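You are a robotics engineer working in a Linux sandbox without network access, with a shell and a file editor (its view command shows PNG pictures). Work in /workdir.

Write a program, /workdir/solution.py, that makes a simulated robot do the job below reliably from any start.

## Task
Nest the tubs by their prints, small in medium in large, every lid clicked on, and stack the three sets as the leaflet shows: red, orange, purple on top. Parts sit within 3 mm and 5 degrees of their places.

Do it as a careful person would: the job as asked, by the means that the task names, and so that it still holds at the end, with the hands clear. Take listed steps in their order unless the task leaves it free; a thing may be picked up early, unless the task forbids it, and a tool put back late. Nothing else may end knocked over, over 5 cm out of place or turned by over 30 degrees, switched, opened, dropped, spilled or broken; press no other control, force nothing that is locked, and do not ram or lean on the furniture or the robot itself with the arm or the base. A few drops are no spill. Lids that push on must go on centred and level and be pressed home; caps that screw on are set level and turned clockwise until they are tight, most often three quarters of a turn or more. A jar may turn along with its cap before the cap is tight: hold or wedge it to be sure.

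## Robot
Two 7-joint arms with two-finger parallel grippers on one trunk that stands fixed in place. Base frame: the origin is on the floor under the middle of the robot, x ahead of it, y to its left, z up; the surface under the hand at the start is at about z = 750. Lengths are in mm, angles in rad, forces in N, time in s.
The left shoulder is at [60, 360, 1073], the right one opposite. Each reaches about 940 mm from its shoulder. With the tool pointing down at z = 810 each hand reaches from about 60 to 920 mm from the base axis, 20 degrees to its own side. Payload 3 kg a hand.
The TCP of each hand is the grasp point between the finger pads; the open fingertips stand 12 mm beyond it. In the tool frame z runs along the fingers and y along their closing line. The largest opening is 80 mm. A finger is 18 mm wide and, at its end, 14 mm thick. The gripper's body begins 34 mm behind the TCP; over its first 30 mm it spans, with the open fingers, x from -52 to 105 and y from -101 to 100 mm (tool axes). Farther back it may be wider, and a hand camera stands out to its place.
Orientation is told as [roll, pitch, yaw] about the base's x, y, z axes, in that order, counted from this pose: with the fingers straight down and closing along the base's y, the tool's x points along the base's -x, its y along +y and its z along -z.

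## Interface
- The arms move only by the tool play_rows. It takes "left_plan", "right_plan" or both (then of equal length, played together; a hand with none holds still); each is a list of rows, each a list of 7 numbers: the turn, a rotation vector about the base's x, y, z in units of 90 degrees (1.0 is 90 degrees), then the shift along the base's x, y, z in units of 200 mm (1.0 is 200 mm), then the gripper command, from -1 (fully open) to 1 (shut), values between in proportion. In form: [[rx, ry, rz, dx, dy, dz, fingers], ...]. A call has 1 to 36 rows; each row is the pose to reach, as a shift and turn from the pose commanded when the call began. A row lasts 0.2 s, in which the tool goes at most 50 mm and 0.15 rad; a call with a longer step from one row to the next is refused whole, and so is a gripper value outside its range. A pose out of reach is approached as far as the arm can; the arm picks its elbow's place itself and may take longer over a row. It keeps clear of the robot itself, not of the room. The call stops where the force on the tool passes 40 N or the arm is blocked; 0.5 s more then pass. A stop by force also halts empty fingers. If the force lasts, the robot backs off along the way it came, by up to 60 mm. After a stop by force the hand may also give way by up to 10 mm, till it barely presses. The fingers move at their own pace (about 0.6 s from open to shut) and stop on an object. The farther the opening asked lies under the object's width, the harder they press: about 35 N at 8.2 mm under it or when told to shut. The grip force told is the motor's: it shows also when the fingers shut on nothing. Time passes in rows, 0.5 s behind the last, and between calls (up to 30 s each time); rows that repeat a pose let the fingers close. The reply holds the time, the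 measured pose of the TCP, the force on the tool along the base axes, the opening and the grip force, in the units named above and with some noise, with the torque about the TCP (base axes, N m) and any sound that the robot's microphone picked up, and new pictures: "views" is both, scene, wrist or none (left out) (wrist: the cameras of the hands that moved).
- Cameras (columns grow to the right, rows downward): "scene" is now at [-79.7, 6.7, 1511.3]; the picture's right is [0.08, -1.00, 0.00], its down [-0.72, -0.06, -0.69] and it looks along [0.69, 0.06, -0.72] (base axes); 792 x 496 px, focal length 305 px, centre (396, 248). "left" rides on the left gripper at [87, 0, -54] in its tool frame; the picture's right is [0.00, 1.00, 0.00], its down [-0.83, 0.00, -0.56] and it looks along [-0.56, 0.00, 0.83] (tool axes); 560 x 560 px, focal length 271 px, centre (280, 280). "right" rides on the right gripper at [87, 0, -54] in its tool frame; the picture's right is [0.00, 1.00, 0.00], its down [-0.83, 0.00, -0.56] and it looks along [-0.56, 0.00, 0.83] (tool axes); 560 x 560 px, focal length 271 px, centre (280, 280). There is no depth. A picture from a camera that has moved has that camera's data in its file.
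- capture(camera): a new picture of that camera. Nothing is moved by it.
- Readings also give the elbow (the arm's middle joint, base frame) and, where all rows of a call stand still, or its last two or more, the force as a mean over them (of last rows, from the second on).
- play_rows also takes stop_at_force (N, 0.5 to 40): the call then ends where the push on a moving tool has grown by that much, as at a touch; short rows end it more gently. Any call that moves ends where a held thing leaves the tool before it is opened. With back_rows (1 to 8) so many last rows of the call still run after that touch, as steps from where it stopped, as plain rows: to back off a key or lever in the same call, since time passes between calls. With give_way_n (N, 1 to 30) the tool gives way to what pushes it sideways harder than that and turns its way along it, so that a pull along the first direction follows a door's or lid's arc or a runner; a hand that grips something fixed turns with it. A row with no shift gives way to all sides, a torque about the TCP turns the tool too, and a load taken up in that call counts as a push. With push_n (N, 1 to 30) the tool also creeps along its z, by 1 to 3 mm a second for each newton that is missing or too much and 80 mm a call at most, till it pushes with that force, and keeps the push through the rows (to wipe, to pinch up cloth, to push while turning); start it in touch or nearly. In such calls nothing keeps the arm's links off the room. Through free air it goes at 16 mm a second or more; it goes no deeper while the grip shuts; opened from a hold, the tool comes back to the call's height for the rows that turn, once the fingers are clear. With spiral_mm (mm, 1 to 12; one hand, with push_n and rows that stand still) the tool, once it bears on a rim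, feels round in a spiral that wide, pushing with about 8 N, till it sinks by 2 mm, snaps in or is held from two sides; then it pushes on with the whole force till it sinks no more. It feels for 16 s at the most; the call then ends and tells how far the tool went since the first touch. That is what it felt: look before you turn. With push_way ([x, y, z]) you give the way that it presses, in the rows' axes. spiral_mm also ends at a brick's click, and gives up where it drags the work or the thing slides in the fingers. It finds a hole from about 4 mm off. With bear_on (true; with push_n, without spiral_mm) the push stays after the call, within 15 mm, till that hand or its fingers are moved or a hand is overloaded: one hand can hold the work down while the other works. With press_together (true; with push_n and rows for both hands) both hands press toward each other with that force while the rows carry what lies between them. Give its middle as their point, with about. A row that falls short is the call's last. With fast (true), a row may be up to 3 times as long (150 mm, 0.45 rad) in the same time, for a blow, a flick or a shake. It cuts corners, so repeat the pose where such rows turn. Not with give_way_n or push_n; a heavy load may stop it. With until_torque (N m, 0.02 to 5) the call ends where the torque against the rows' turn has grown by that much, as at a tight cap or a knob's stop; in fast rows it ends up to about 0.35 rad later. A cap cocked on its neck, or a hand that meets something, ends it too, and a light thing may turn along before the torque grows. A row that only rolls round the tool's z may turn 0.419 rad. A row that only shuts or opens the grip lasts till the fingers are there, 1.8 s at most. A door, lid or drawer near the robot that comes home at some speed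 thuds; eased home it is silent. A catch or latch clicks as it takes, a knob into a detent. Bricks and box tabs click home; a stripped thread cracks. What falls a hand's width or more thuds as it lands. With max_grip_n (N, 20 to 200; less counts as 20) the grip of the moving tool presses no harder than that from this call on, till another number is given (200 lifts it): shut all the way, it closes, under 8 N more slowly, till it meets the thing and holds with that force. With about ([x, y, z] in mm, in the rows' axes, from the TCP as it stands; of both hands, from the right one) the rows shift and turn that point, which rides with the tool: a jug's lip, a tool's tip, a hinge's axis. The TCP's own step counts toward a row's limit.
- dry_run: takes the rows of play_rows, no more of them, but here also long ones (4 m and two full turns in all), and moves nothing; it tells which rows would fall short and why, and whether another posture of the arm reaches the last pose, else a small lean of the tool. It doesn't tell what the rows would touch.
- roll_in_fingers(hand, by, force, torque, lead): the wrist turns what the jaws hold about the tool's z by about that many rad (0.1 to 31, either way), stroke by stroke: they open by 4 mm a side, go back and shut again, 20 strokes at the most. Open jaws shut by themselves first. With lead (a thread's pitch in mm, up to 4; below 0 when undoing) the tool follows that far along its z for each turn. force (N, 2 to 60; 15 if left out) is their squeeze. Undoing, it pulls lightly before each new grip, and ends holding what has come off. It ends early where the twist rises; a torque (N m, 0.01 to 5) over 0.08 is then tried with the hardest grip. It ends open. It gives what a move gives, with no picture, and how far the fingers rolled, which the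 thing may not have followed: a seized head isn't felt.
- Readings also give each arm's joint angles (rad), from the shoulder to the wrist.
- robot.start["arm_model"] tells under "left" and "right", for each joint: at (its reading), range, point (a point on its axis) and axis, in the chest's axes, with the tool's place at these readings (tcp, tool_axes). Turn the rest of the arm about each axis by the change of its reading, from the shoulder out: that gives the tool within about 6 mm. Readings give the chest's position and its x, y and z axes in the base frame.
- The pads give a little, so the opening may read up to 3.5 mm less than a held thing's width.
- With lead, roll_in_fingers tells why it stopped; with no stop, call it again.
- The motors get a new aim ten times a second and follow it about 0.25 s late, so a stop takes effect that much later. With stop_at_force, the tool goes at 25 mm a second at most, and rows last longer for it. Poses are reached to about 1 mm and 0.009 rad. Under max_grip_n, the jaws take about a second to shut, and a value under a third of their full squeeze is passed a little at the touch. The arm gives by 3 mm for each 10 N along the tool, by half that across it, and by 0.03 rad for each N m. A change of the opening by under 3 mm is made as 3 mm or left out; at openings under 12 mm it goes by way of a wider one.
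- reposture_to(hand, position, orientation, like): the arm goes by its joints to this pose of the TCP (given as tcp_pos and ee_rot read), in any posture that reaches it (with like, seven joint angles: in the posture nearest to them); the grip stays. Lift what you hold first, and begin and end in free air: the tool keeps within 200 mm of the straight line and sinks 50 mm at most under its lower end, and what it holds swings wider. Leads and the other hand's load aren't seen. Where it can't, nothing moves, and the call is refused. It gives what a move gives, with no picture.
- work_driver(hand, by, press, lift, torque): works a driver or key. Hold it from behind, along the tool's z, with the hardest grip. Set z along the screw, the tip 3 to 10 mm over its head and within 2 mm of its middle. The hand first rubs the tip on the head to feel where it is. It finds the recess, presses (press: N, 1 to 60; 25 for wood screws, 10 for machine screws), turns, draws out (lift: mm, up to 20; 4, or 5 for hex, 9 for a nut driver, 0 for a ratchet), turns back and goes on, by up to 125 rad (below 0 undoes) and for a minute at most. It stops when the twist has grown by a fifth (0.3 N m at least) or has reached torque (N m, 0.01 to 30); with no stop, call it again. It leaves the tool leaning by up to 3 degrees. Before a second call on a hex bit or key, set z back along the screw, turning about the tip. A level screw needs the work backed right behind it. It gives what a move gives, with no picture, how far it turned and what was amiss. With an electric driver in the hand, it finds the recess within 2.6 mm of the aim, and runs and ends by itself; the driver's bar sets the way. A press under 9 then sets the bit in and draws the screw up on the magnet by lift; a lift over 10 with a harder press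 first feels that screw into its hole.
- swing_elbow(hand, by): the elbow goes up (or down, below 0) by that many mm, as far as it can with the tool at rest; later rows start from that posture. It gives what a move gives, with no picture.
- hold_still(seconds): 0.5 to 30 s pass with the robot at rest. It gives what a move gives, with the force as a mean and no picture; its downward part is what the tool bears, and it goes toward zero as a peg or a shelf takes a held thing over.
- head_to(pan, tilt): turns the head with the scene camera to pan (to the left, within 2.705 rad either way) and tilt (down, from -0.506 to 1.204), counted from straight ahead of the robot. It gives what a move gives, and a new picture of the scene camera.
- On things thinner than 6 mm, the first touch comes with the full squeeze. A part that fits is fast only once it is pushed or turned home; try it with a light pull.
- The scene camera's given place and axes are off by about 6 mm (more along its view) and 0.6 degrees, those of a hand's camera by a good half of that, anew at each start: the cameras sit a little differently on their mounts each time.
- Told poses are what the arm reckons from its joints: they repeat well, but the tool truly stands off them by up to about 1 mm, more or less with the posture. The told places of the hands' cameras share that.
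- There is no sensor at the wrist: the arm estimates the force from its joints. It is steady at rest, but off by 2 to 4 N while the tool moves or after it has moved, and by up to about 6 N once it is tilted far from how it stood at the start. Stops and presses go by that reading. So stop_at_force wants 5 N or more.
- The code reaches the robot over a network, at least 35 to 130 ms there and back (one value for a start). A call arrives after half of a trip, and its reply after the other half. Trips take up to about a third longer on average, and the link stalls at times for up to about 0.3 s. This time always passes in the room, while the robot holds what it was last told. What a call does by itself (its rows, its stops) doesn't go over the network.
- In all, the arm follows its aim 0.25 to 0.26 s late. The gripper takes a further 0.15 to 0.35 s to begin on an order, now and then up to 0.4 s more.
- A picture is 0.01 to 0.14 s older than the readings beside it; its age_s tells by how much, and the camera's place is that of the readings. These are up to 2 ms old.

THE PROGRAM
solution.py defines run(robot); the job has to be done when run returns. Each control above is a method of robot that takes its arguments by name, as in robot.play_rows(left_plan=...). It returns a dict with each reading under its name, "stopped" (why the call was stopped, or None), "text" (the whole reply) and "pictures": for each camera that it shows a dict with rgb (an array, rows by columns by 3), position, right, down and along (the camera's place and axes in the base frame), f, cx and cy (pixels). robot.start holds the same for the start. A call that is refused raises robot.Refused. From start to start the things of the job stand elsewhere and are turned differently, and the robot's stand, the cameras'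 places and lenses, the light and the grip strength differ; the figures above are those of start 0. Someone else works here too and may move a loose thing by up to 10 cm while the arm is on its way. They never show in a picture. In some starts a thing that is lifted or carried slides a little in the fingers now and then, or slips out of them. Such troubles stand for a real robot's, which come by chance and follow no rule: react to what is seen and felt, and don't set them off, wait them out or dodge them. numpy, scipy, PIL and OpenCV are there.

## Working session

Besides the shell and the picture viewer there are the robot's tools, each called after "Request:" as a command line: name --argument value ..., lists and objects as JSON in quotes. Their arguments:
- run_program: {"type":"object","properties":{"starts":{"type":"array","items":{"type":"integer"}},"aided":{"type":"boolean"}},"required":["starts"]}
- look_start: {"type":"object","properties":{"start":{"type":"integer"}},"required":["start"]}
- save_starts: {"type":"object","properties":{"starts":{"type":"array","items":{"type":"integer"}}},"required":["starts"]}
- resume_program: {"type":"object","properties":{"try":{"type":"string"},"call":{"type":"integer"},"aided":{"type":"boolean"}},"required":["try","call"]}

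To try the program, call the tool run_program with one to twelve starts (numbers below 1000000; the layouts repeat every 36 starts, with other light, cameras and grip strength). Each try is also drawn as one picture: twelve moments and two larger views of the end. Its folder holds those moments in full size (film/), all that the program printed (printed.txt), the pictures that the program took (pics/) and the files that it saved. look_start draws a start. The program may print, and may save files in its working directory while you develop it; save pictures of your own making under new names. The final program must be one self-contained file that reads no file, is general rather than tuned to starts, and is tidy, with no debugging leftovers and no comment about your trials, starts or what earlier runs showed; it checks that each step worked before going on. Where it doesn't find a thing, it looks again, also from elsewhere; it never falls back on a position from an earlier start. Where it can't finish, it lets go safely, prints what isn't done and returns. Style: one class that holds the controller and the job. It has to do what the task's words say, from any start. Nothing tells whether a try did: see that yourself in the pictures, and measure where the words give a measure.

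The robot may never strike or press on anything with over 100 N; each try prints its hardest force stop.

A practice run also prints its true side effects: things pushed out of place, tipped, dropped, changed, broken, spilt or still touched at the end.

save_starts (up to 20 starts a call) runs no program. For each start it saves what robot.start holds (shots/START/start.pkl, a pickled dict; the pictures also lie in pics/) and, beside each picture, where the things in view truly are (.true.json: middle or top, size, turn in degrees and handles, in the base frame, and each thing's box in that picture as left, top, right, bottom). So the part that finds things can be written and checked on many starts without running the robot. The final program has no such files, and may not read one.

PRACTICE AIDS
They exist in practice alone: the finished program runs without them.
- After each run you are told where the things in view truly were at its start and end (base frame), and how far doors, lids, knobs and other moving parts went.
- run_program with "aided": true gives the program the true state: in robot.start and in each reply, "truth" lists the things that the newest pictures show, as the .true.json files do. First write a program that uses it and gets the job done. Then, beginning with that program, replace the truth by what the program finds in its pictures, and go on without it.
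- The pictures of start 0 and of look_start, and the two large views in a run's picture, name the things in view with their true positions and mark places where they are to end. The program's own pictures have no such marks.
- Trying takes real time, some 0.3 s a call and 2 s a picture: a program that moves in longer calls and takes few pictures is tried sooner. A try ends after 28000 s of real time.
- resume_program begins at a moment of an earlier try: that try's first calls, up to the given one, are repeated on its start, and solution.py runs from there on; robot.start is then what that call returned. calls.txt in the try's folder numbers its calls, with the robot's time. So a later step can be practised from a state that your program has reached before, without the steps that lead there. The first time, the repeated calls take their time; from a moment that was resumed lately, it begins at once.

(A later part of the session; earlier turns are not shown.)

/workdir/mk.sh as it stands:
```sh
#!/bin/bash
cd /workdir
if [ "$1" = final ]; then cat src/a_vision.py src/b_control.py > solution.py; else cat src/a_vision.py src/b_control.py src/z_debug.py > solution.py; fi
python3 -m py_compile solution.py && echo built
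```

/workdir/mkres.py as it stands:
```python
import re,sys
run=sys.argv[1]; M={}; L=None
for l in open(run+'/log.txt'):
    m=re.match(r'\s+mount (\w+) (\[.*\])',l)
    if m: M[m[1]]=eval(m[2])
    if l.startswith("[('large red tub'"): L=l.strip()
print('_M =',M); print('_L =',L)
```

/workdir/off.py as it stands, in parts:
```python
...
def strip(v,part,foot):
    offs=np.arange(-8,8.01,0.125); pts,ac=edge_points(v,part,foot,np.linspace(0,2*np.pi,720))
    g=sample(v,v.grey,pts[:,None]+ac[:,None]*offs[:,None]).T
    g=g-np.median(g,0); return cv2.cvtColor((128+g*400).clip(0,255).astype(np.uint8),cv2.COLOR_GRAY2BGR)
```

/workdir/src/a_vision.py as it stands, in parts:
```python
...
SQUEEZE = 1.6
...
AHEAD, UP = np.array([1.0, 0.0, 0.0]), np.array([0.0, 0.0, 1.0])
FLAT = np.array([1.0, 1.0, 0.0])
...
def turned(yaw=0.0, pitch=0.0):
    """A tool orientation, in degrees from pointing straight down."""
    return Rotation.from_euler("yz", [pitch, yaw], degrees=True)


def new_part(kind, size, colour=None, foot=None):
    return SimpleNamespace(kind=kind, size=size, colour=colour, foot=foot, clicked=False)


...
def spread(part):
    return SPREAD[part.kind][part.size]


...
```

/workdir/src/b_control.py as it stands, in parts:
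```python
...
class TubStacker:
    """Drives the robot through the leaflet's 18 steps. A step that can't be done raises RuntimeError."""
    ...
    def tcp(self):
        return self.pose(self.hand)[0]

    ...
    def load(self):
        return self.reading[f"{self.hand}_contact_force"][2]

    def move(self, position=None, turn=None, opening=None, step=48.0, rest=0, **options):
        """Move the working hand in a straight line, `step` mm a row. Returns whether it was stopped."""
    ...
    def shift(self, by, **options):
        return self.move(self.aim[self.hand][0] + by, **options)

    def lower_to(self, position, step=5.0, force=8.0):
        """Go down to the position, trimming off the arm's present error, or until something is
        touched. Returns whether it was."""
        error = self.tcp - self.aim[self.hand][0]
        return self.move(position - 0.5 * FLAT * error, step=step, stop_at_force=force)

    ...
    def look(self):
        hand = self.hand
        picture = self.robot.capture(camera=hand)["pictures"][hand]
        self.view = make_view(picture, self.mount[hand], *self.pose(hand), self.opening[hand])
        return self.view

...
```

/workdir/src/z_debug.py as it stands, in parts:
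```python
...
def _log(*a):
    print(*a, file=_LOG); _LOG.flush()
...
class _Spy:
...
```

View /workdir/dev/m1.png

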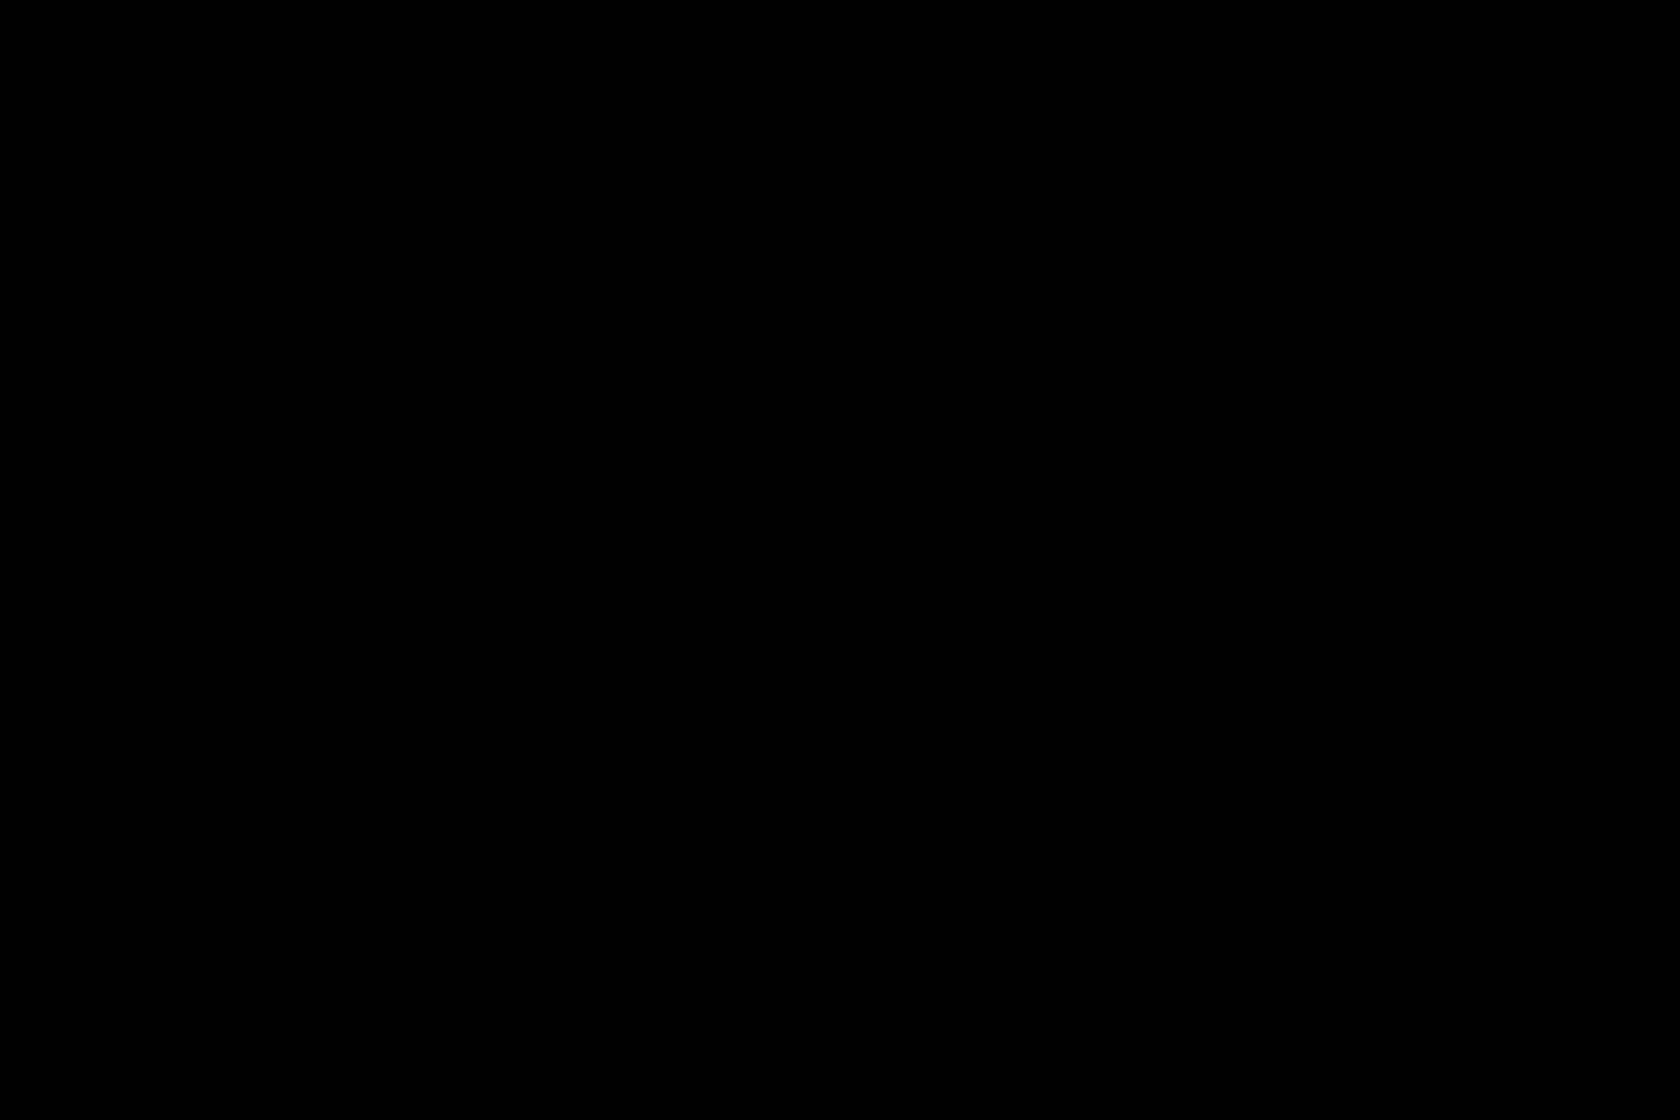

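```bash
cd /workdir && ls runs/028_start54/pics | grep png | tr '\n' ' '; echo; ls runs/028_start54/film; sed -n 450,460p runs/028_start54/calls.txt; python3 - <<'EOF'
from PIL import Image
fs=['runs/028_start38/pics/%s_left.png'%n for n in (392,395,398,403,407,410)]
im=Image.new('RGB',(560*3,1120))
for i,f in enumerate(fs):
    im.paste(Image.open(f),(560*(i%3),560*(i//3)))
im.save('dev/m1.png')
EOF
```

```text
000_left.png 000_right.png 000_scene.png 006_right.png 008_right.png 011_right.png 013_right.png 019_left.png 022_left.png 024_left.png 027_left.png 029_left.png 032_left.png 038_right.png 055_right.png 057_right.png 059_right.png 062_right.png 064_right.png 066_right.png 069_right.png 071_right.png 073_right.png 076_right.png 078_right.png 084_left.png 087_left.png 089_left.png 091_left.png 094_left.png 096_left.png 098_left.png 100_left.png 103_left.png 105_left.png 108_left.png 112_left.png 116_left.png 118_left.png 121_left.png 125_left.png 135_left.png 155_left.png 158_left.png 161_left.png 165_left.png 167_left.png 170_left.png 173_left.png 184_left.png 203_left.png 209_right.png 212_right.png 217_right.png 221_right.png 224_right.png 248_right.png 251_right.png 254_right.png 260_right.png 263_right.png 266_right.png 286_right.png 292_left.png 295_left.png 300_left.png 304_left.png 307_left.png 327_left.png 330_left.png 333_left.png 337_left.png 339_left.png 342_left.png 345_left.png 368_left.png 371_left.png 375_left.png 378_left.png 380_left.png 383_left.png 386_left.png 396_left.png 399_left.png 402_left.png 405_left.png 407_left.png 411_left.png 414_left.png 423_left.png 426_left.png 430_left.png 435_left.png 438_left.png 441_left.png 475_left.png 494_left.png 498_left.png 501_left.png 514_left.png 518_left.png 521_left.png 526_left.png 529_left.png 532_left.png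 537_left.png 540_left.png 556_left.png 559_left.png 563_left.png 566_left.png 571_left.png 574_left.png 577_left.png 582_left.png 585_left.png 609_left.png 631_left.png 634_left.png 637_left.png 639_left.png 641_left.png 644_left.png 647_left.png 652_left.png 655_left.png 659_left.png 674_left.png 679_right.png 682_right.png 685_right.png 687_right.png 690_right.png 694_right.png 715_right.png 718_right.png 721_right.png 724_right.png 726_right.png 729_right.png 732_right.png 742_right.png 745_right.png 748_right.png 751_right.png 753_right.png 756_right.png 759_right.png 768_right.png 772_right.png 775_right.png 780_right.png 783_right.png 786_right.png 812_right.png 815_right.png 818_right.png 823_right.png 826_right.png 829_right.png 856_right.png 859_right.png 862_right.png 867_right.png 870_right.png 873_right.png 887_right.png 
00_0s.png
01_38s.png
02_88s.png
03_127s.png
04_180s.png
05_248s.png
06_382s.png
07_526s.png
08_649s.png
09_760s.png
10_939s.png
11_1091s.png
450 589.4 s capture
451 591.3 s play_rows
452 593.0 s play_rows
453 593.1 s capture
454 594.3 s play_rows
455 596.5 s play_rows
456 598.2 s play_rows
457 598.9 s play_rows
458 600.3 s play_rows
459 601.6 s play_rows
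460 603.7 s play_rows
```

View /workdir/dev/m1.png

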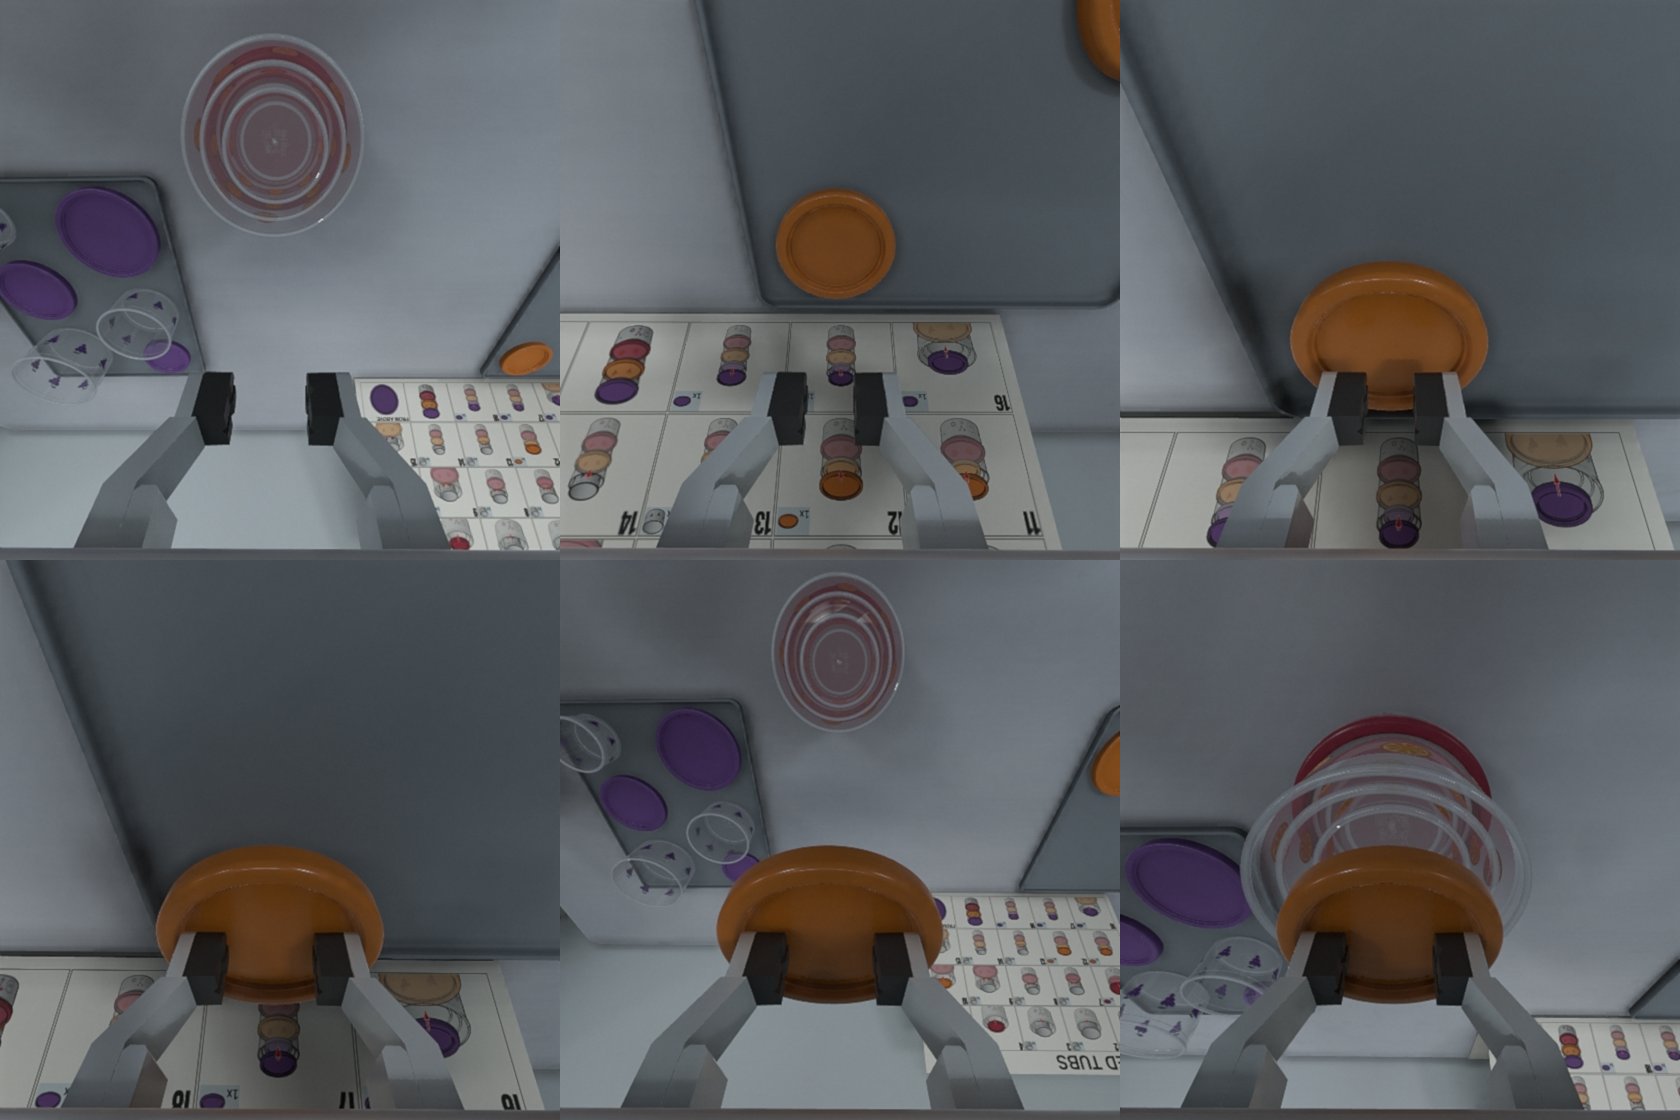

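```bash
cd /workdir && python3 - <<'EOF'
from PIL import Image
import glob,json
im=Image.new('RGB',(560*3,1120))
k=0
for run,ns in (('runs/028_start38',(92,94,95)),('runs/028_start54',(95,96,97))):
    fs=sorted(g for g in glob.glob(run+'/pics/*.png') if '/000_' not in g)
    for n in ns:
        print(fs[n-1], json.load(open(fs[n-1][:-4]+'.json'))['position'])
        im.paste(Image.open(fs[n-1]),(560*(k%3),560*(k//3))); k+=1
im.save('dev/m1.png')
EOF
```

```text
runs/028_start38/pics/438_left.png [596.1, 484.2, 926.7]
runs/028_start38/pics/446_left.png [591.1, 483.4, 853.3]
runs/028_start38/pics/456_left.png [515.4, 570.6, 1085.1]
runs/028_start54/pics/498_left.png [697.2, 429.9, 926.3]
runs/028_start54/pics/501_left.png [689.9, 432.3, 839.9]
runs/028_start54/pics/514_left.png [613.6, 518.7, 1084.5]
```

View /workdir/dev/m1.png

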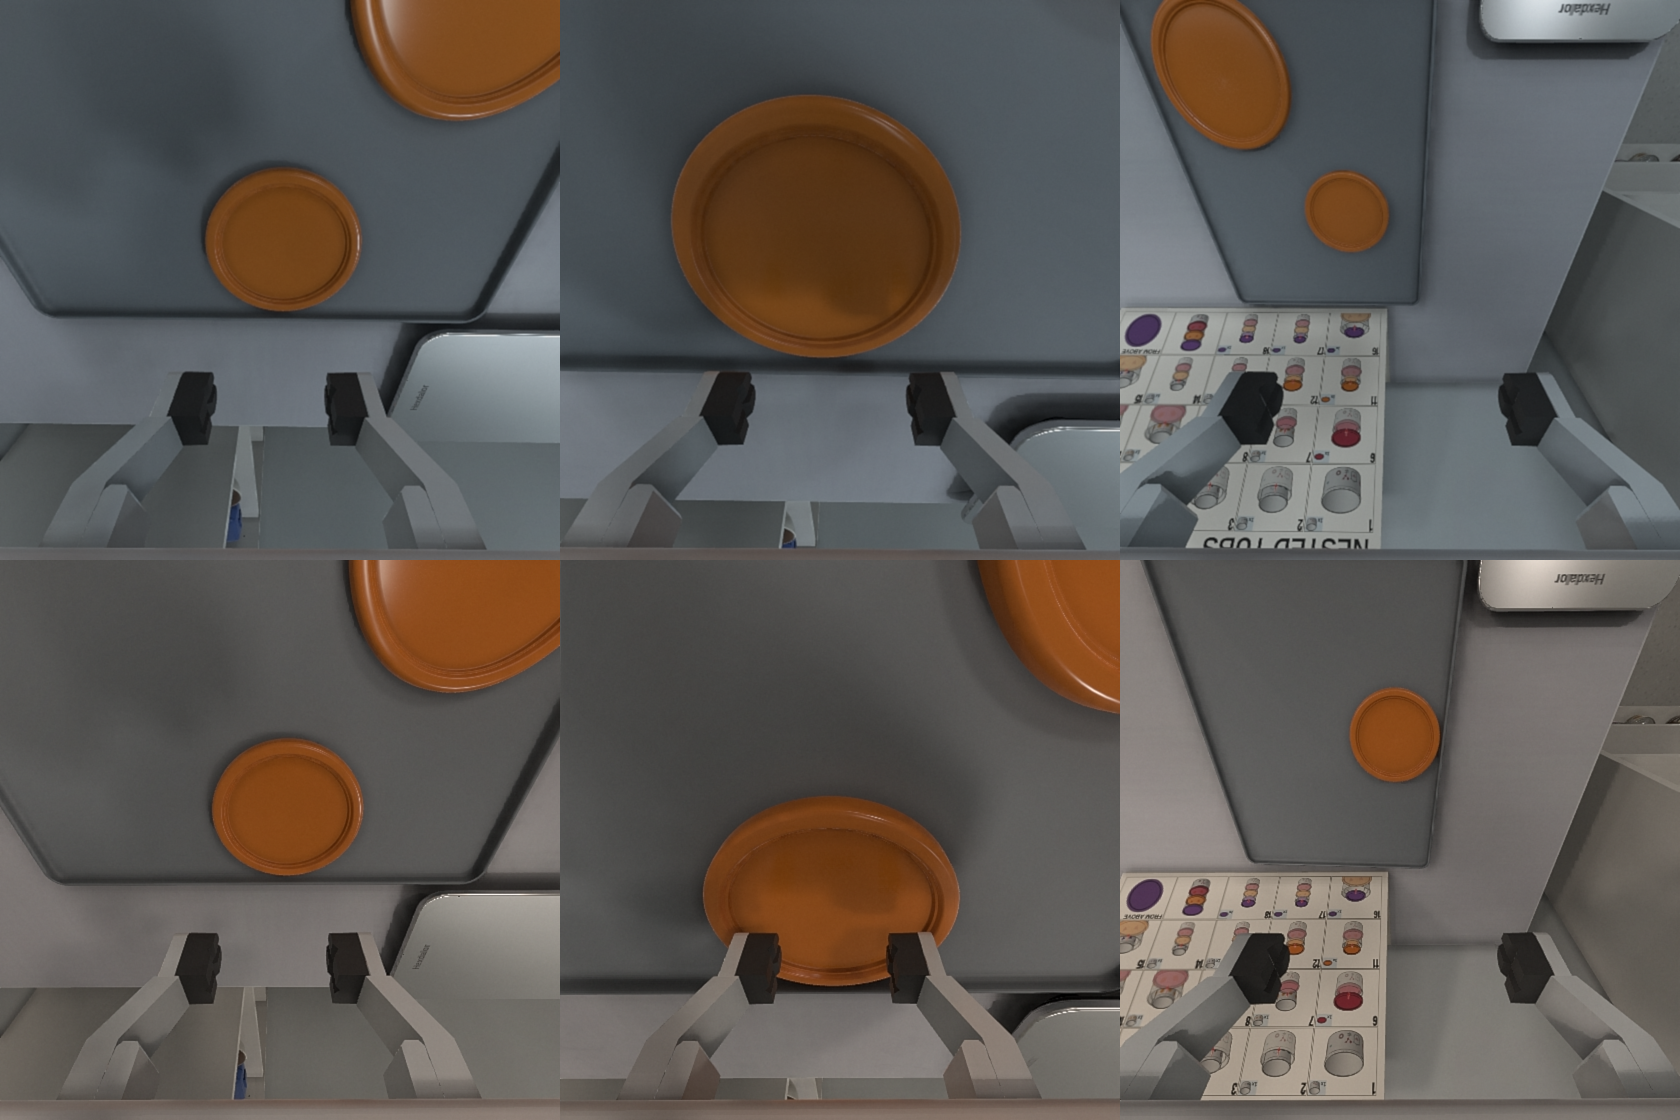

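```bash
cd /workdir && cat > touch.py <<'EOF'
import re,sys,collections,numpy as np
acc=collections.defaultdict(list)
for run in sys.argv[1:]:
    L=open(run+'/log.txt').read().split('\n'); part=None; fitz=None
    for i,l in enumerate(L):
        if l.startswith('pick '): part=l[5:].strip(); fitz=None
        if l.startswith('bring'): part=None
        if part and part.endswith('lid'):
            m=re.match(r'\s+fit .* -> \[\s*(\S+)\s+(\S+)\s+(\S+?)\s*\]',l)
            if m: fitz=float(m[3])
            m=re.match(r'\s+#\d+ t=\d+ (\w) \[(\S+), (\S+), (\S+)\] \[(\S+), (\S+), (\S+)\] F\[(\S+), (\S+), (\S+)\].*stopped in row',l)
            if m and float(m[4])<780:
                nx=[x for x in L[i+1:i+6] if x.startswith('  #')][0]; n=re.match(r'\s+#\d+ t=\d+ (\w) \[(\S+), (\S+), (\S+)\].*F\[(\S+), (\S+), (\S+)\]',nx)
                acc[part].append('%s:%s%.1f(%.1f)'%(run.split('start')[1],m[1],float(m[4]),float(m[4])-fitz))
for p,v in acc.items(): print(p,' '.join(v))
EOF
python3 touch.py runs/024* runs/025* runs/028*
```

```text
small red lid 22:r767.4(18.2) 37:l768.0(17.4) 50:r767.3(16.9) 59:l767.9(18.5) 38:l766.0(17.5) 39:l767.8(17.4) 40:l767.4(18.7) 41:l768.0(18.1) 43:l767.2(17.3) 44:l768.0(18.3) 45:l767.0(17.0) 54:r767.3(17.6) 55:r767.5(17.3) 60:l767.2(18.0) 66:l767.4(17.2)
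medium red lid 22:r767.7(19.7) 37:r767.7(19.1) 50:r767.2(17.7) 59:r767.2(17.0) 38:r767.5(18.2) 39:r767.5(18.5) 40:r767.0(17.2) 41:r767.6(18.1) 43:r767.7(18.4) 44:r767.5(18.0) 45:r767.8(17.9) 54:r767.4(18.1) 55:r767.7(18.0) 60:r767.4(18.0) 66:r767.8(19.1)
large red lid 22:l767.8(18.4) 37:l767.9(17.6) 50:l767.4(18.2) 59:l767.9(18.9) 38:l766.2(17.3) 39:l768.0(18.4) 40:l767.5(19.2) 41:l768.3(18.4) 43:l767.3(17.7) 44:l768.1(18.6) 45:l767.2(18.0) 54:l766.0(17.6) 55:l767.2(17.9) 60:l767.4(18.4) 66:l767.3(17.2)
small orange lid 22:l772.5(15.7) 37:l773.1(15.7) 50:l772.5(15.7) 59:l772.8(17.3) 38:l770.9(15.4) 39:l773.0(16.7) 40:l772.4(16.2) 41:l773.5(16.1) 43:l772.4(16.0) 44:l772.9(15.9) 45:l772.2(15.9) 54:l771.5(15.7) 55:l772.4(15.7) 60:l772.4(15.8) 66:l772.4(15.5)
medium orange lid 22:l772.5(16.4) 37:l772.9(16.2) 50:l772.4(16.0) 59:l772.7(16.6) 38:l771.4(15.8) 38:l775.7(-1.7) 38:l771.1(16.2) 39:l772.9(16.6) 40:l772.3(16.5) 41:l773.4(16.7) 43:l772.4(16.7) 44:l773.1(16.6) 45:l772.3(16.5) 54:l771.4(17.4) 54:l772.5(18.5) 54:l771.4(16.5) 54:l771.5(17.2) 55:l772.2(16.1) 60:l772.4(16.3) 66:l772.4(15.7)
large orange lid 22:l772.5(16.8) 37:l772.7(16.6) 50:l772.4(16.9) 59:l772.7(17.5) 38:l771.5(16.4) 39:l772.7(17.0) 40:l772.3(17.3) 41:l772.9(17.1) 43:l772.3(16.8) 44:l772.7(17.0) 45:l772.4(16.7) 54:l766.8(18.1) 55:l772.3(16.8) 60:l772.2(16.4) 66:l772.4(16.1)
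small purple lid 22:r772.8(17.1) 37:r772.6(16.8) 50:r772.3(16.8) 59:r772.6(17.2) 38:r772.3(16.2) 39:r772.6(16.9) 40:r772.3(16.6) 41:r772.6(16.9) 43:r772.7(17.2) 44:r772.5(16.6) 45:r772.8(16.8) 54:r772.2(16.2) 55:r772.7(17.0) 60:r772.0(16.3) 66:r772.6(17.5)
medium purple lid 22:r772.7(17.2) 37:r772.4(17.4) 50:r772.3(17.3) 59:r772.5(15.5) 38:r772.6(16.9) 39:r772.5(16.5) 40:r772.2(16.7) 41:r772.6(17.1) 43:r772.8(17.7) 44:r772.7(16.9) 45:r772.5(16.7) 54:r772.4(17.4) 55:r772.7(17.1) 60:r772.3(16.5) 66:r772.5(17.1)
large purple lid 22:r772.7(17.9) 37:r772.5(17.9) 50:r772.2(17.1) 59:r772.6(17.9) 38:r772.5(17.3) 39:r772.5(17.2) 40:r772.5(17.5) 41:r772.5(17.5) 43:r772.6(17.4) 44:r772.4(17.6) 45:r772.6(17.5) 54:r772.3(17.5) 55:r772.6(17.6) 60:r772.1(17.4) 66:r772.7(18.0)
```

```bash
cd /workdir && cat > src/x_exp7.py <<'EOF'

def run(robot):
    global _SPY
    try:
        _SPY = _Spy(robot)
        j = TubStacker(_SPY); j.hand = "left"; j.opening["left"] = 40.3
        j.mount = {h: np.array(m) for h, m in _M.items()}
        lid = new_part("lid", "medium", "orange")
        def show(tag):
            T = {t["name"]: t for t in j.reading["truth"]}
            _log("RESULT", tag, j.tcp, j.reading["left_contact_force"], j.reading["stopped"], [(n[:8], T[n]["centre"], T[n]["foot_top_z"], T[n]["tilt"], T[n]["yaw"]) for n in ("medium orange lid", "orange tub tray", "large orange lid") if n in T])
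            return T
        T = show("start"); _log("RESULT", list(T), T.get("orange tub tray"))
        j.move(opening=spread(lid) + SQUEEZE, rest=2); show("spread")
        j.shift(UP * 28, step=10); show("lift")
        _log("RESULT", j.reading["text"])
        rng = np.random.default_rng(0)
        for k in range(30):
            T = show("cycle %d" % k)
            if "medium orange lid" not in T: break
            if T["medium orange lid"]["centre"][2] > 770:
                j.move(np.array([691.0, 518.5, 782]) + FLAT * rng.normal(0, 0.7, 3)); j.lower_to(j.aim["left"][0] * FLAT + UP * 772.4, step=1.4, force=5)
            j.move(opening=spread(lid) - 14, rest=1); j.shift(UP * 8)
            T = show("put")
            c = np.array([*T["medium orange lid"]["centre"][:2], 0]) + [-1.5, -0.5, 0] + FLAT * rng.normal(0, 0.5, 3)
            j.move(c + UP * 778); j.lower_to(c + UP * 765, step=1.4, force=5); show("touch")
            j.move(opening=spread(lid) + SQUEEZE, rest=2); show("spread")
            j.shift(UP * 10, step=10); show("lift")
    except Exception:
        traceback.print_exc(file=sys.stdout)
EOF
(cat src/a_vision.py src/b_control.py src/z_debug.py; python3 mkres.py runs/028_start54; cat src/x_exp7.py) > solution.py; python3 -m py_compile solution.py
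```

```text
(no output)
```

Request:
resume_program --try "028_start54" --call 455 --aided true

```text
start 54: the program ran to its end; ended at 851 s after 186 calls; force stops 1, the hardest at 212 N; side effects: ne orange medium/cap is still touched; picture: runs/029_start54/film.png
truly, at the start (base frame, mm): large printed tub middle [882.0, -97.0, 784.0], turned -29.0 degrees; medium printed tub middle [777.0, 89.0, 778.0], turned -91.0 degrees; small printed tub middle [655.0, 120.0, 772.0], turned -166.0 degrees; large orange print tub middle [816.0, 511.0, 789.0], turned -90.0 degrees; medium orange print tub middle [731.0, 369.0, 783.0], turned -90.0 degrees; small orange print tub middle [585.0, 529.0, 777.0], turned -90.0 degrees; large grape print tub middle [804.0, -397.0, 789.0], turned -89.0 degrees; medium grape print tub middle [717.0, -256.0, 783.0], turned -89.0 degrees; small grape print tub middle [573.0, -417.0, 777.0], turned -89.0 degrees; large lid middle [791.0, 220.0, 755.0], turned -91.0 degrees; medium lid middle [711.0, -113.0, 755.0], turned -91.0 degrees; small lid middle [657.0, 1.0, 755.0], turned -102.0 degrees; large orange lid middle [606.0, 383.0, 760.0], turned -90.0 degrees; medium orange lid middle [692.0, 519.0, 760.0], turned -90.0 degrees; small orange lid middle [834.0, 367.0, 760.0], turned -90.0 degrees; large purple lid middle [592.0, -271.0, 760.0], turned -89.0 degrees
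truly, at the end (base frame, mm): large printed tub middle [472.0, -83.0, 784.0], turned -26.0 degrees; medium printed tub middle [473.0, -82.0, 781.0], turned -90.0 degrees; small printed tub middle [472.0, -82.0, 778.0], turned -165.0 degrees; large orange print tub middle [472.0, -83.0, 850.0], turned -90.0 degrees; medium orange print tub middle [473.0, -85.0, 847.0], turned -90.0 degrees; small orange print tub middle [472.0, -85.0, 844.0], turned -179.0 degrees; large grape print tub middle [804.0, -397.0, 789.0], turned -89.0 degrees; medium grape print tub middle [717.0, -256.0, 783.0], turned -89.0 degrees; small grape print tub middle [573.0, -417.0, 777.0], turned -89.0 degrees; large lid middle [472.0, -83.0, 816.0], turned -161.0 degrees; medium lid middle [473.0, -82.0, 807.0], turned -36.0 degrees; small lid middle [472.0, -82.0, 798.0], turned -100.0 degrees; large orange lid middle [606.0, 383.0, 760.0], turned -90.0 degrees; medium orange lid middle [675.0, 509.0, 769.0], turned -73.0 degrees; small orange lid middle [472.0, -85.0, 864.0], turned -90.0 degrees; large purple lid middle [592.0, -271.0, 760.0], turned -89.0 degrees
```

```bash
cd /workdir && ./mk.sh; grep RESULT runs/029_start54/log.txt | cut -c1-330 | head -60; cat runs/029_start54/printed.txt | tail
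```

```text
built
RESULT start [690.4 518.1 771.5] [1.0, -0.5, 0.7] stopped in row 8 (left hand): the force on the tool changed by as much as was asked; the commanded pose now lies on the row's line, as far along as the tool got [('medium o', [692.0, 519.0, 760.0], [755.0, 764.0], 0, -90.0), ('large or', [606.0, 383.0, 760.0], [755.0, 764.0], 0, 
RESULT ['large printed tub', 'medium printed tub', 'small printed tub', 'large orange print tub', 'medium orange print tub', 'small orange print tub', 'large grape print tub', 'medium grape print tub', 'small grape print tub', 'large lid', 'medium lid', 'small lid', 'large orange lid', 'medium orange lid', 'small orange lid', 'l
RESULT spread [690.4 518.2 771.5] [0.8, -0.3, 0.6] None [('medium o', [691.0, 519.0, 760.0], [755.0, 765.0], 0, -90.0), ('large or', [606.0, 383.0, 760.0], [755.0, 764.0], 0, -90.0)]
RESULT lift [689.4 517.9 798.4] [1.4, -1.6, -0.6] None [('medium o', [690.0, 519.0, 787.0], [782.0, 791.0], 0, -90.0), ('large or', [606.0, 383.0, 760.0], [755.0, 764.0], 0, -90.0)]
RESULT time: 599.5
RESULT cycle 0 [689.4 517.9 798.4] [1.4, -1.6, -0.6] None [('medium o', [690.0, 519.0, 787.0], [782.0, 791.0], 0, -90.0), ('large or', [606.0, 383.0, 760.0], [755.0, 764.0], 0, -90.0)]
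RESULT put [690.8 518.3 780.3] [1.8, -0.3, -1.6] None [('medium o', [692.0, 519.0, 760.0], [755.0, 764.0], 0, -90.0), ('large or', [606.0, 383.0, 760.0], [755.0, 764.0], 0, -90.0)]
RESULT touch [691.2 524.3 776. ] [0.7, 0.0, -3.0] stopped in row 7 (left hand): the force on the tool passed its limit at 212 N (the readings are from after the stop); the commanded pose is now the measured one [('medium o', [708.0, 522.0, 760.0], [755.0, 764.0], 0, -73.0), ('large or', [606.0, 383.0, 760.0], [755.0, 764.0], 0, 
RESULT spread [691.6 533.1 783.3] [2.7, 0.4, -0.3] None [('medium o', [708.0, 522.0, 760.0], [755.0, 764.0], 0, -73.0), ('large or', [606.0, 383.0, 760.0], [755.0, 764.0], 0, -90.0)]
RESULT lift [691.2 533.2 793. ] [0.8, 0.3, -0.3] None [('medium o', [708.0, 522.0, 760.0], [755.0, 764.0], 0, -73.0), ('large or', [606.0, 383.0, 760.0], [755.0, 764.0], 0, -90.0)]
RESULT cycle 1 [691.2 533.2 793. ] [0.8, 0.3, -0.3] None [('medium o', [708.0, 522.0, 760.0], [755.0, 764.0], 0, -73.0), ('large or', [606.0, 383.0, 760.0], [755.0, 764.0], 0, -90.0)]
RESULT put [691.6 533.3 801.9] [1.4, 0.4, 0.2] None [('medium o', [708.0, 522.0, 760.0], [755.0, 764.0], 0, -73.0), ('large or', [606.0, 383.0, 760.0], [755.0, 764.0], 0, -90.0)]
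RESULT touch [707.6 526.1 772.8] [-0.8, 0.5, 1.4] None [('medium o', [708.0, 522.0, 760.0], [755.0, 764.0], 0, -73.0), ('large or', [606.0, 383.0, 760.0], [755.0, 764.0], 0, -90.0)]
RESULT spread [707.6 526.1 772.9] [-0.8, 0.5, 1.5] None [('medium o', [709.0, 522.0, 760.0], [755.0, 764.0], 0, -73.0), ('large or', [606.0, 383.0, 760.0], [755.0, 764.0], 0, -90.0)]
RESULT lift [707.4 526.  781.8] [-0.6, -0.4, -1.1] None [('medium o', [708.0, 522.0, 769.0], [764.0, 774.0], 0, -73.0), ('large or', [606.0, 383.0, 760.0], [755.0, 764.0], 0, -90.0)]
RESULT cycle 2 [707.4 526.  781.8] [-0.6, -0.4, -1.1] None [('medium o', [708.0, 522.0, 769.0], [764.0, 774.0], 0, -73.0), ('large or', [606.0, 383.0, 760.0], [755.0, 764.0], 0, -90.0)]
RESULT put [707.4 526.4 790.7] [-1.0, 0.1, -0.8] None [('medium o', [708.0, 524.0, 760.0], [755.0, 764.0], 0, -73.0), ('large or', [606.0, 383.0, 760.0], [755.0, 764.0], 0, -90.0)]
RESULT touch [706.  527.4 772.7] [0.2, -0.7, -1.5] None [('medium o', [708.0, 524.0, 760.0], [755.0, 764.0], 0, -73.0), ('large or', [606.0, 383.0, 760.0], [755.0, 764.0], 0, -90.0)]
RESULT spread [706.  527.4 772.7] [0.2, -0.7, -1.5] None [('medium o', [707.0, 524.0, 760.0], [755.0, 765.0], 0, -73.0), ('large or', [606.0, 383.0, 760.0], [755.0, 764.0], 0, -90.0)]
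RESULT lift [705.9 527.4 782.3] [-0.4, -0.7, -2.1] None [('medium o', [707.0, 524.0, 769.0], [764.0, 774.0], 0, -73.0), ('large or', [606.0, 383.0, 760.0], [755.0, 764.0], 0, -90.0)]
RESULT cycle 3 [705.9 527.4 782.3] [-0.4, -0.7, -2.1] None [('medium o', [707.0, 524.0, 769.0], [764.0, 774.0], 0, -73.0), ('large or', [606.0, 383.0, 760.0], [755.0, 764.0], 0, -90.0)]
RESULT put [706.  527.5 790.8] [1.5, -2.0, -0.3] None [('medium o', [707.0, 525.0, 760.0], [755.0, 764.0], 0, -73.0), ('large or', [606.0, 383.0, 760.0], [755.0, 764.0], 0, -90.0)]
RESULT touch [704.8 528.8 773.3] [1.5, -0.7, -0.1] None [('medium o', [707.0, 525.0, 760.0], [755.0, 764.0], 0, -73.0), ('large or', [606.0, 383.0, 760.0], [755.0, 764.0], 0, -90.0)]
RESULT spread [704.7 529.3 773.1] [0.9, -0.3, -0.8] None [('medium o', [705.0, 525.0, 760.0], [755.0, 765.0], 0, -73.0), ('large or', [606.0, 383.0, 760.0], [755.0, 764.0], 0, -90.0)]
RESULT lift [704.4 529.2 782.2] [0.6, -0.3, -0.5] None [('medium o', [705.0, 525.0, 769.0], [764.0, 774.0], 0, -73.0), ('large or', [606.0, 383.0, 760.0], [755.0, 764.0], 0, -90.0)]
RESULT cycle 4 [704.4 529.2 782.2] [0.6, -0.3, -0.5] None [('medium o', [705.0, 525.0, 769.0], [764.0, 774.0], 0, -73.0), ('large or', [606.0, 383.0, 760.0], [755.0, 764.0], 0, -90.0)]
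RESULT put [704.4 529.4 790.6] [0.6, -0.4, -2.5] None [('medium o', [706.0, 527.0, 760.0], [755.0, 764.0], 0, -73.0), ('large or', [606.0, 383.0, 760.0], [755.0, 764.0], 0, -90.0)]
RESULT touch [705.1 531.  772.6] [0.2, -0.9, -1.9] None [('medium o', [706.0, 527.0, 760.0], [755.0, 764.0], 0, -73.0), ('large or', [606.0, 383.0, 760.0], [755.0, 764.0], 0, -90.0)]
RESULT spread [705.1 531.  772.7] [0.2, -0.9, -2.0] None [('medium o', [706.0, 526.0, 760.0], [755.0, 765.0], 0, -73.0), ('large or', [606.0, 383.0, 760.0], [755.0, 764.0], 0, -90.0)]
RESULT lift [704.4 530.2 782.3] [1.0, -0.2, -2.6] None [('medium o', [705.0, 525.0, 769.0], [764.0, 774.0], 0, -73.0), ('large or', [606.0, 383.0, 760.0], [755.0, 764.0], 0, -90.0)]
RESULT cycle 5 [704.4 530.2 782.3] [1.0, -0.2, -2.6] None [('medium o', [705.0, 525.0, 769.0], [764.0, 774.0], 0, -73.0), ('large or', [606.0, 383.0, 760.0], [755.0, 764.0], 0, -90.0)]
RESULT put [704.8 530.3 790.3] [-1.1, -0.5, -1.8] None [('medium o', [706.0, 527.0, 760.0], [755.0, 764.0], 0, -73.0), ('large or', [606.0, 383.0, 760.0], [755.0, 764.0], 0, -90.0)]
RESULT touch [705.  532.2 773.1] [2.0, -1.7, -0.6] None [('medium o', [706.0, 527.0, 760.0], [755.0, 764.0], 0, -73.0), ('large or', [606.0, 383.0, 760.0], [755.0, 764.0], 0, -90.0)]
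RESULT spread [705.  532.1 773.1] [1.9, -1.7, -0.5] None [('medium o', [706.0, 527.0, 760.0], [755.0, 765.0], 0, -73.0), ('large or', [606.0, 383.0, 760.0], [755.0, 764.0], 0, -90.0)]
RESULT lift [704.5 531.8 782.2] [0.4, -1.2, -1.8] None [('medium o', [705.0, 526.0, 769.0], [764.0, 774.0], 0, -73.0), ('large or', [606.0, 383.0, 760.0], [755.0, 764.0], 0, -90.0)]
RESULT cycle 6 [704.5 531.8 782.2] [0.4, -1.2, -1.8] None [('medium o', [705.0, 526.0, 769.0], [764.0, 774.0], 0, -73.0), ('large or', [606.0, 383.0, 760.0], [755.0, 764.0], 0, -90.0)]
RESULT put [704.7 531.9 790.7] [0.1, -0.4, -0.5] None [('medium o', [706.0, 528.0, 763.0], [754.0, 772.0], 4, -72.0), ('large or', [606.0, 383.0, 760.0], [755.0, 764.0], 0, -90.0)]
RESULT touch [705.3 532.2 775.3] [-2.1, 2.4, 4.0] None [('medium o', [706.0, 528.0, 763.0], [754.0, 773.0], 4, -72.0), ('large or', [606.0, 383.0, 760.0], [755.0, 764.0], 0, -90.0)]
RESULT spread [706.1 532.4 775.3] [-1.6, 1.6, 4.3] None [('medium o', [707.0, 528.0, 763.0], [754.0, 773.0], 4, -73.0), ('large or', [606.0, 383.0, 760.0], [755.0, 764.0], 0, -90.0)]
RESULT lift [705.1 532.1 781.8] [0.1, 1.7, -0.9] None [('medium o', [706.0, 528.0, 770.0], [761.0, 779.0], 4, -72.0), ('large or', [606.0, 383.0, 760.0], [755.0, 764.0], 0, -90.0)]
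RESULT cycle 7 [705.1 532.1 781.8] [0.1, 1.7, -0.9] None [('medium o', [706.0, 528.0, 770.0], [761.0, 779.0], 4, -72.0), ('large or', [606.0, 383.0, 760.0], [755.0, 764.0], 0, -90.0)]
RESULT put [704.8 531.9 790.5] [0.7, 1.0, -1.3] None [('medium o', [706.0, 530.0, 763.0], [754.0, 773.0], 4, -72.0), ('large or', [606.0, 383.0, 760.0], [755.0, 764.0], 0, -90.0)]
RESULT touch [705.5 534.1 775.4] [0.3, -1.5, 0.7] stopped in row 10 (left hand): the force on the tool changed by as much as was asked; the commanded pose now lies on the row's line, as far along as the tool got [('medium o', [706.0, 530.0, 763.0], [754.0, 773.0], 4, -72.0), ('large or', [606.0, 383.0, 760.0], [755.0, 764.0], 0,
RESULT spread [705.4 535.3 775.6] [0.4, -1.3, 1.1] None [('medium o', [706.0, 530.0, 763.0], [754.0, 773.0], 4, -72.0), ('large or', [606.0, 383.0, 760.0], [755.0, 764.0], 0, -90.0)]
RESULT lift [704.8 535.3 785. ] [1.0, -1.3, -0.7] None [('medium o', [706.0, 529.0, 773.0], [763.0, 782.0], 4, -72.0), ('large or', [606.0, 383.0, 760.0], [755.0, 764.0], 0, -90.0)]
RESULT cycle 8 [704.8 535.3 785. ] [1.0, -1.3, -0.7] None [('medium o', [706.0, 529.0, 773.0], [763.0, 782.0], 4, -72.0), ('large or', [606.0, 383.0, 760.0], [755.0, 764.0], 0, -90.0)]
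RESULT put [690.1 518.7 780. ] [1.0, 1.4, 0.2] None [('medium o', [691.0, 514.0, 760.0], [755.0, 764.0], 0, -72.0), ('large or', [606.0, 383.0, 760.0], [755.0, 764.0], 0, -90.0)]
RESULT touch [688.8 514.3 771.9] [1.9, 0.5, 1.0] stopped in row 7 (left hand): the force on the tool changed by as much as was asked; the commanded pose now lies on the row's line, as far along as the tool got [('medium o', [691.0, 514.0, 760.0], [755.0, 764.0], 0, -72.0), ('large or', [606.0, 383.0, 760.0], [755.0, 764.0], 0, -
RESULT spread [688.8 514.3 772. ] [2.1, 0.2, 1.3] None [('medium o', [690.0, 514.0, 760.0], [755.0, 765.0], 0, -72.0), ('large or', [606.0, 383.0, 760.0], [755.0, 764.0], 0, -90.0)]
RESULT lift [688.3 514.3 781.6] [1.6, -0.7, -0.6] None [('medium o', [689.0, 514.0, 769.0], [765.0, 774.0], 0, -72.0), ('large or', [606.0, 383.0, 760.0], [755.0, 764.0], 0, -90.0)]
RESULT cycle 9 [688.3 514.3 781.6] [1.6, -0.7, -0.6] None [('medium o', [689.0, 514.0, 769.0], [765.0, 774.0], 0, -72.0), ('large or', [606.0, 383.0, 760.0], [755.0, 764.0], 0, -90.0)]
RESULT put [688.2 514.3 788.9] [0.5, 0.3, -1.4] None [('medium o', [689.0, 515.0, 760.0], [755.0, 764.0], 0, -72.0), ('large or', [606.0, 383.0, 760.0], [755.0, 764.0], 0, -90.0)]
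RESULT touch [687.9 514.2 772. ] [0.0, -0.1, -0.1] stopped in row 7 (left hand): the force on the tool changed by as much as was asked; the commanded pose now lies on the row's line, as far along as the tool got [('medium o', [689.0, 515.0, 760.0], [755.0, 764.0], 0, -72.0), ('large or', [606.0, 383.0, 760.0], [755.0, 764.0], 0,
RESULT spread [687.9 514.1 772. ] [0.1, -0.4, -0.1] None [('medium o', [689.0, 515.0, 760.0], [755.0, 764.0], 0, -72.0), ('large or', [606.0, 383.0, 760.0], [755.0, 764.0], 0, -90.0)]
RESULT lift [687.3 514.3 781.1] [1.4, -0.3, 0.2] None [('medium o', [688.0, 515.0, 769.0], [764.0, 774.0], 0, -72.0), ('large or', [606.0, 383.0, 760.0], [755.0, 764.0], 0, -90.0)]
RESULT cycle 10 [687.3 514.3 781.1] [1.4, -0.3, 0.2] None [('medium o', [688.0, 515.0, 769.0], [764.0, 774.0], 0, -72.0), ('large or', [606.0, 383.0, 760.0], [755.0, 764.0], 0, -90.0)]
RESULT put [687.4 514.1 789.7] [-0.6, 0.1, -0.7] None [('medium o', [689.0, 514.0, 760.0], [755.0, 764.0], 0, -72.0), ('large or', [606.0, 383.0, 760.0], [755.0, 764.0], 0, -90.0)]
RESULT touch [687.4 513.2 771.7] [0.3, -0.1, 1.7] stopped in row 8 (left hand): the force on the tool changed by as much as was asked; the commanded pose now lies on the row's line, as far along as the tool got [('medium o', [689.0, 514.0, 760.0], [755.0, 764.0], 0, -72.0), ('large or', [606.0, 383.0, 760.0], [755.0, 764.0], 0, 
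RESULT spread [687.4 513.2 771.9] [0.1, -0.4, 1.5] None [('medium o', [688.0, 514.0, 760.0], [755.0, 765.0], 0, -72.0), ('large or', [606.0, 383.0, 760.0], [755.0, 764.0], 0, -90.0)]
RESULT lift [686.7 513.7 781.1] [1.9, -0.5, -0.4] None [('medium o', [688.0, 515.0, 769.0], [764.0, 774.0], 0, -72.0), ('large or', [606.0, 383.0, 760.0], [755.0, 764.0], 0, -90.0)]
```

```bash
cd /workdir; grep -c "passed its limit" runs/029_start54/log.txt; cat > src/x_exp8.py <<'EOF'

def run(robot):
    global _SPY
    try:
        _SPY = _Spy(robot)
        j = TubStacker(_SPY); j.hand = "left"; j.opening["left"] = 40.3
        j.mount = {h: np.array(m) for h, m in _M.items()}
        lid = new_part("lid", "medium", "orange")
        def T():
            return {t["name"]: t for t in j.reading["truth"]}
        def st():
            t = T()
            return [(n[:8], t[n]["centre"], t[n]["tilt"], t[n]["yaw"]) for n in ("medium orange lid", "orange tub tray", "large orange lid") if n in t]
        def ev(tag):
            s = j.reading["stopped"] or ""
            if "limit" in s or abs(j.load) > 8: _log("RESULT EVENT", tag, j.tcp, j.reading["left_contact_force"], s[40:90], st()); return True
            return False
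        j.shift(UP * 60); j.look(); j.shift(-UP * 45)
        _log("RESULT", T().get("orange tub tray"), T().get("medium orange lid"))
        rng = np.random.default_rng(1)
        bias = np.array([-1.5, -0.6, 0])
        def centre(): return np.array([*T()["medium orange lid"]["centre"][:2], 0.0])
        def restore():
            t = T()
            tray = t.get("orange tub tray", {"centre": [710, 445, 0], "yaw": -90})
            want = np.array([*tray["centre"][:2], 0]) + turned(tray["yaw"] + 90).apply([-18, 74, 0])
            dy = (tray["yaw"] - t["medium orange lid"]["yaw"] + 9) % 18 - 9
            yaw = j.aim["left"][1].as_euler("xyz", degrees=True)[2] + dy
            if t["medium orange lid"]["centre"][2] > 764:
                j.move(want + bias + UP * (j.tcp[2] - (t["medium orange lid"]["centre"][2] - 760) + 1.6), turned(yaw), step=4)
            j.move(opening=spread(lid) - 14, rest=1); j.shift(UP * 8); ev("restore")
        for k in range(14):
            for tag, yaw, touch in (("touch90", 90, True), ("free90", 90, False), ("touch81", 81, True), ("touch72", 72, True)):
                if "medium orange lid" not in T(): j.shift(UP * 60); j.look()
                c = centre() + bias + FLAT * rng.normal(0, 0.4, 3); before = st()
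                j.move(c + UP * 778, turned(yaw))
                if touch: j.lower_to(c + UP * 765, step=1.4, force=5)
                else: j.lower_to(c + UP * 772.8, step=1.4, force=5)
                z = j.tcp[2]; e = ev(tag + " down")
                if not e: j.move(opening=spread(lid) + SQUEEZE, rest=2); e = ev(tag + " spread")
                j.shift(UP * 10, step=10); e = ev(tag + " lift") or e
                _log("RESULT", tag, "z %.1f" % z, "E" * e, before[0], st())
                restore()
    except Exception:
        traceback.print_exc(file=sys.stdout)
EOF
(cat src/a_vision.py src/b_control.py src/z_debug.py; python3 mkres.py runs/028_start54; cat src/x_exp8.py) > solution.py; python3 -m py_compile solution.py
```

```text
2
```

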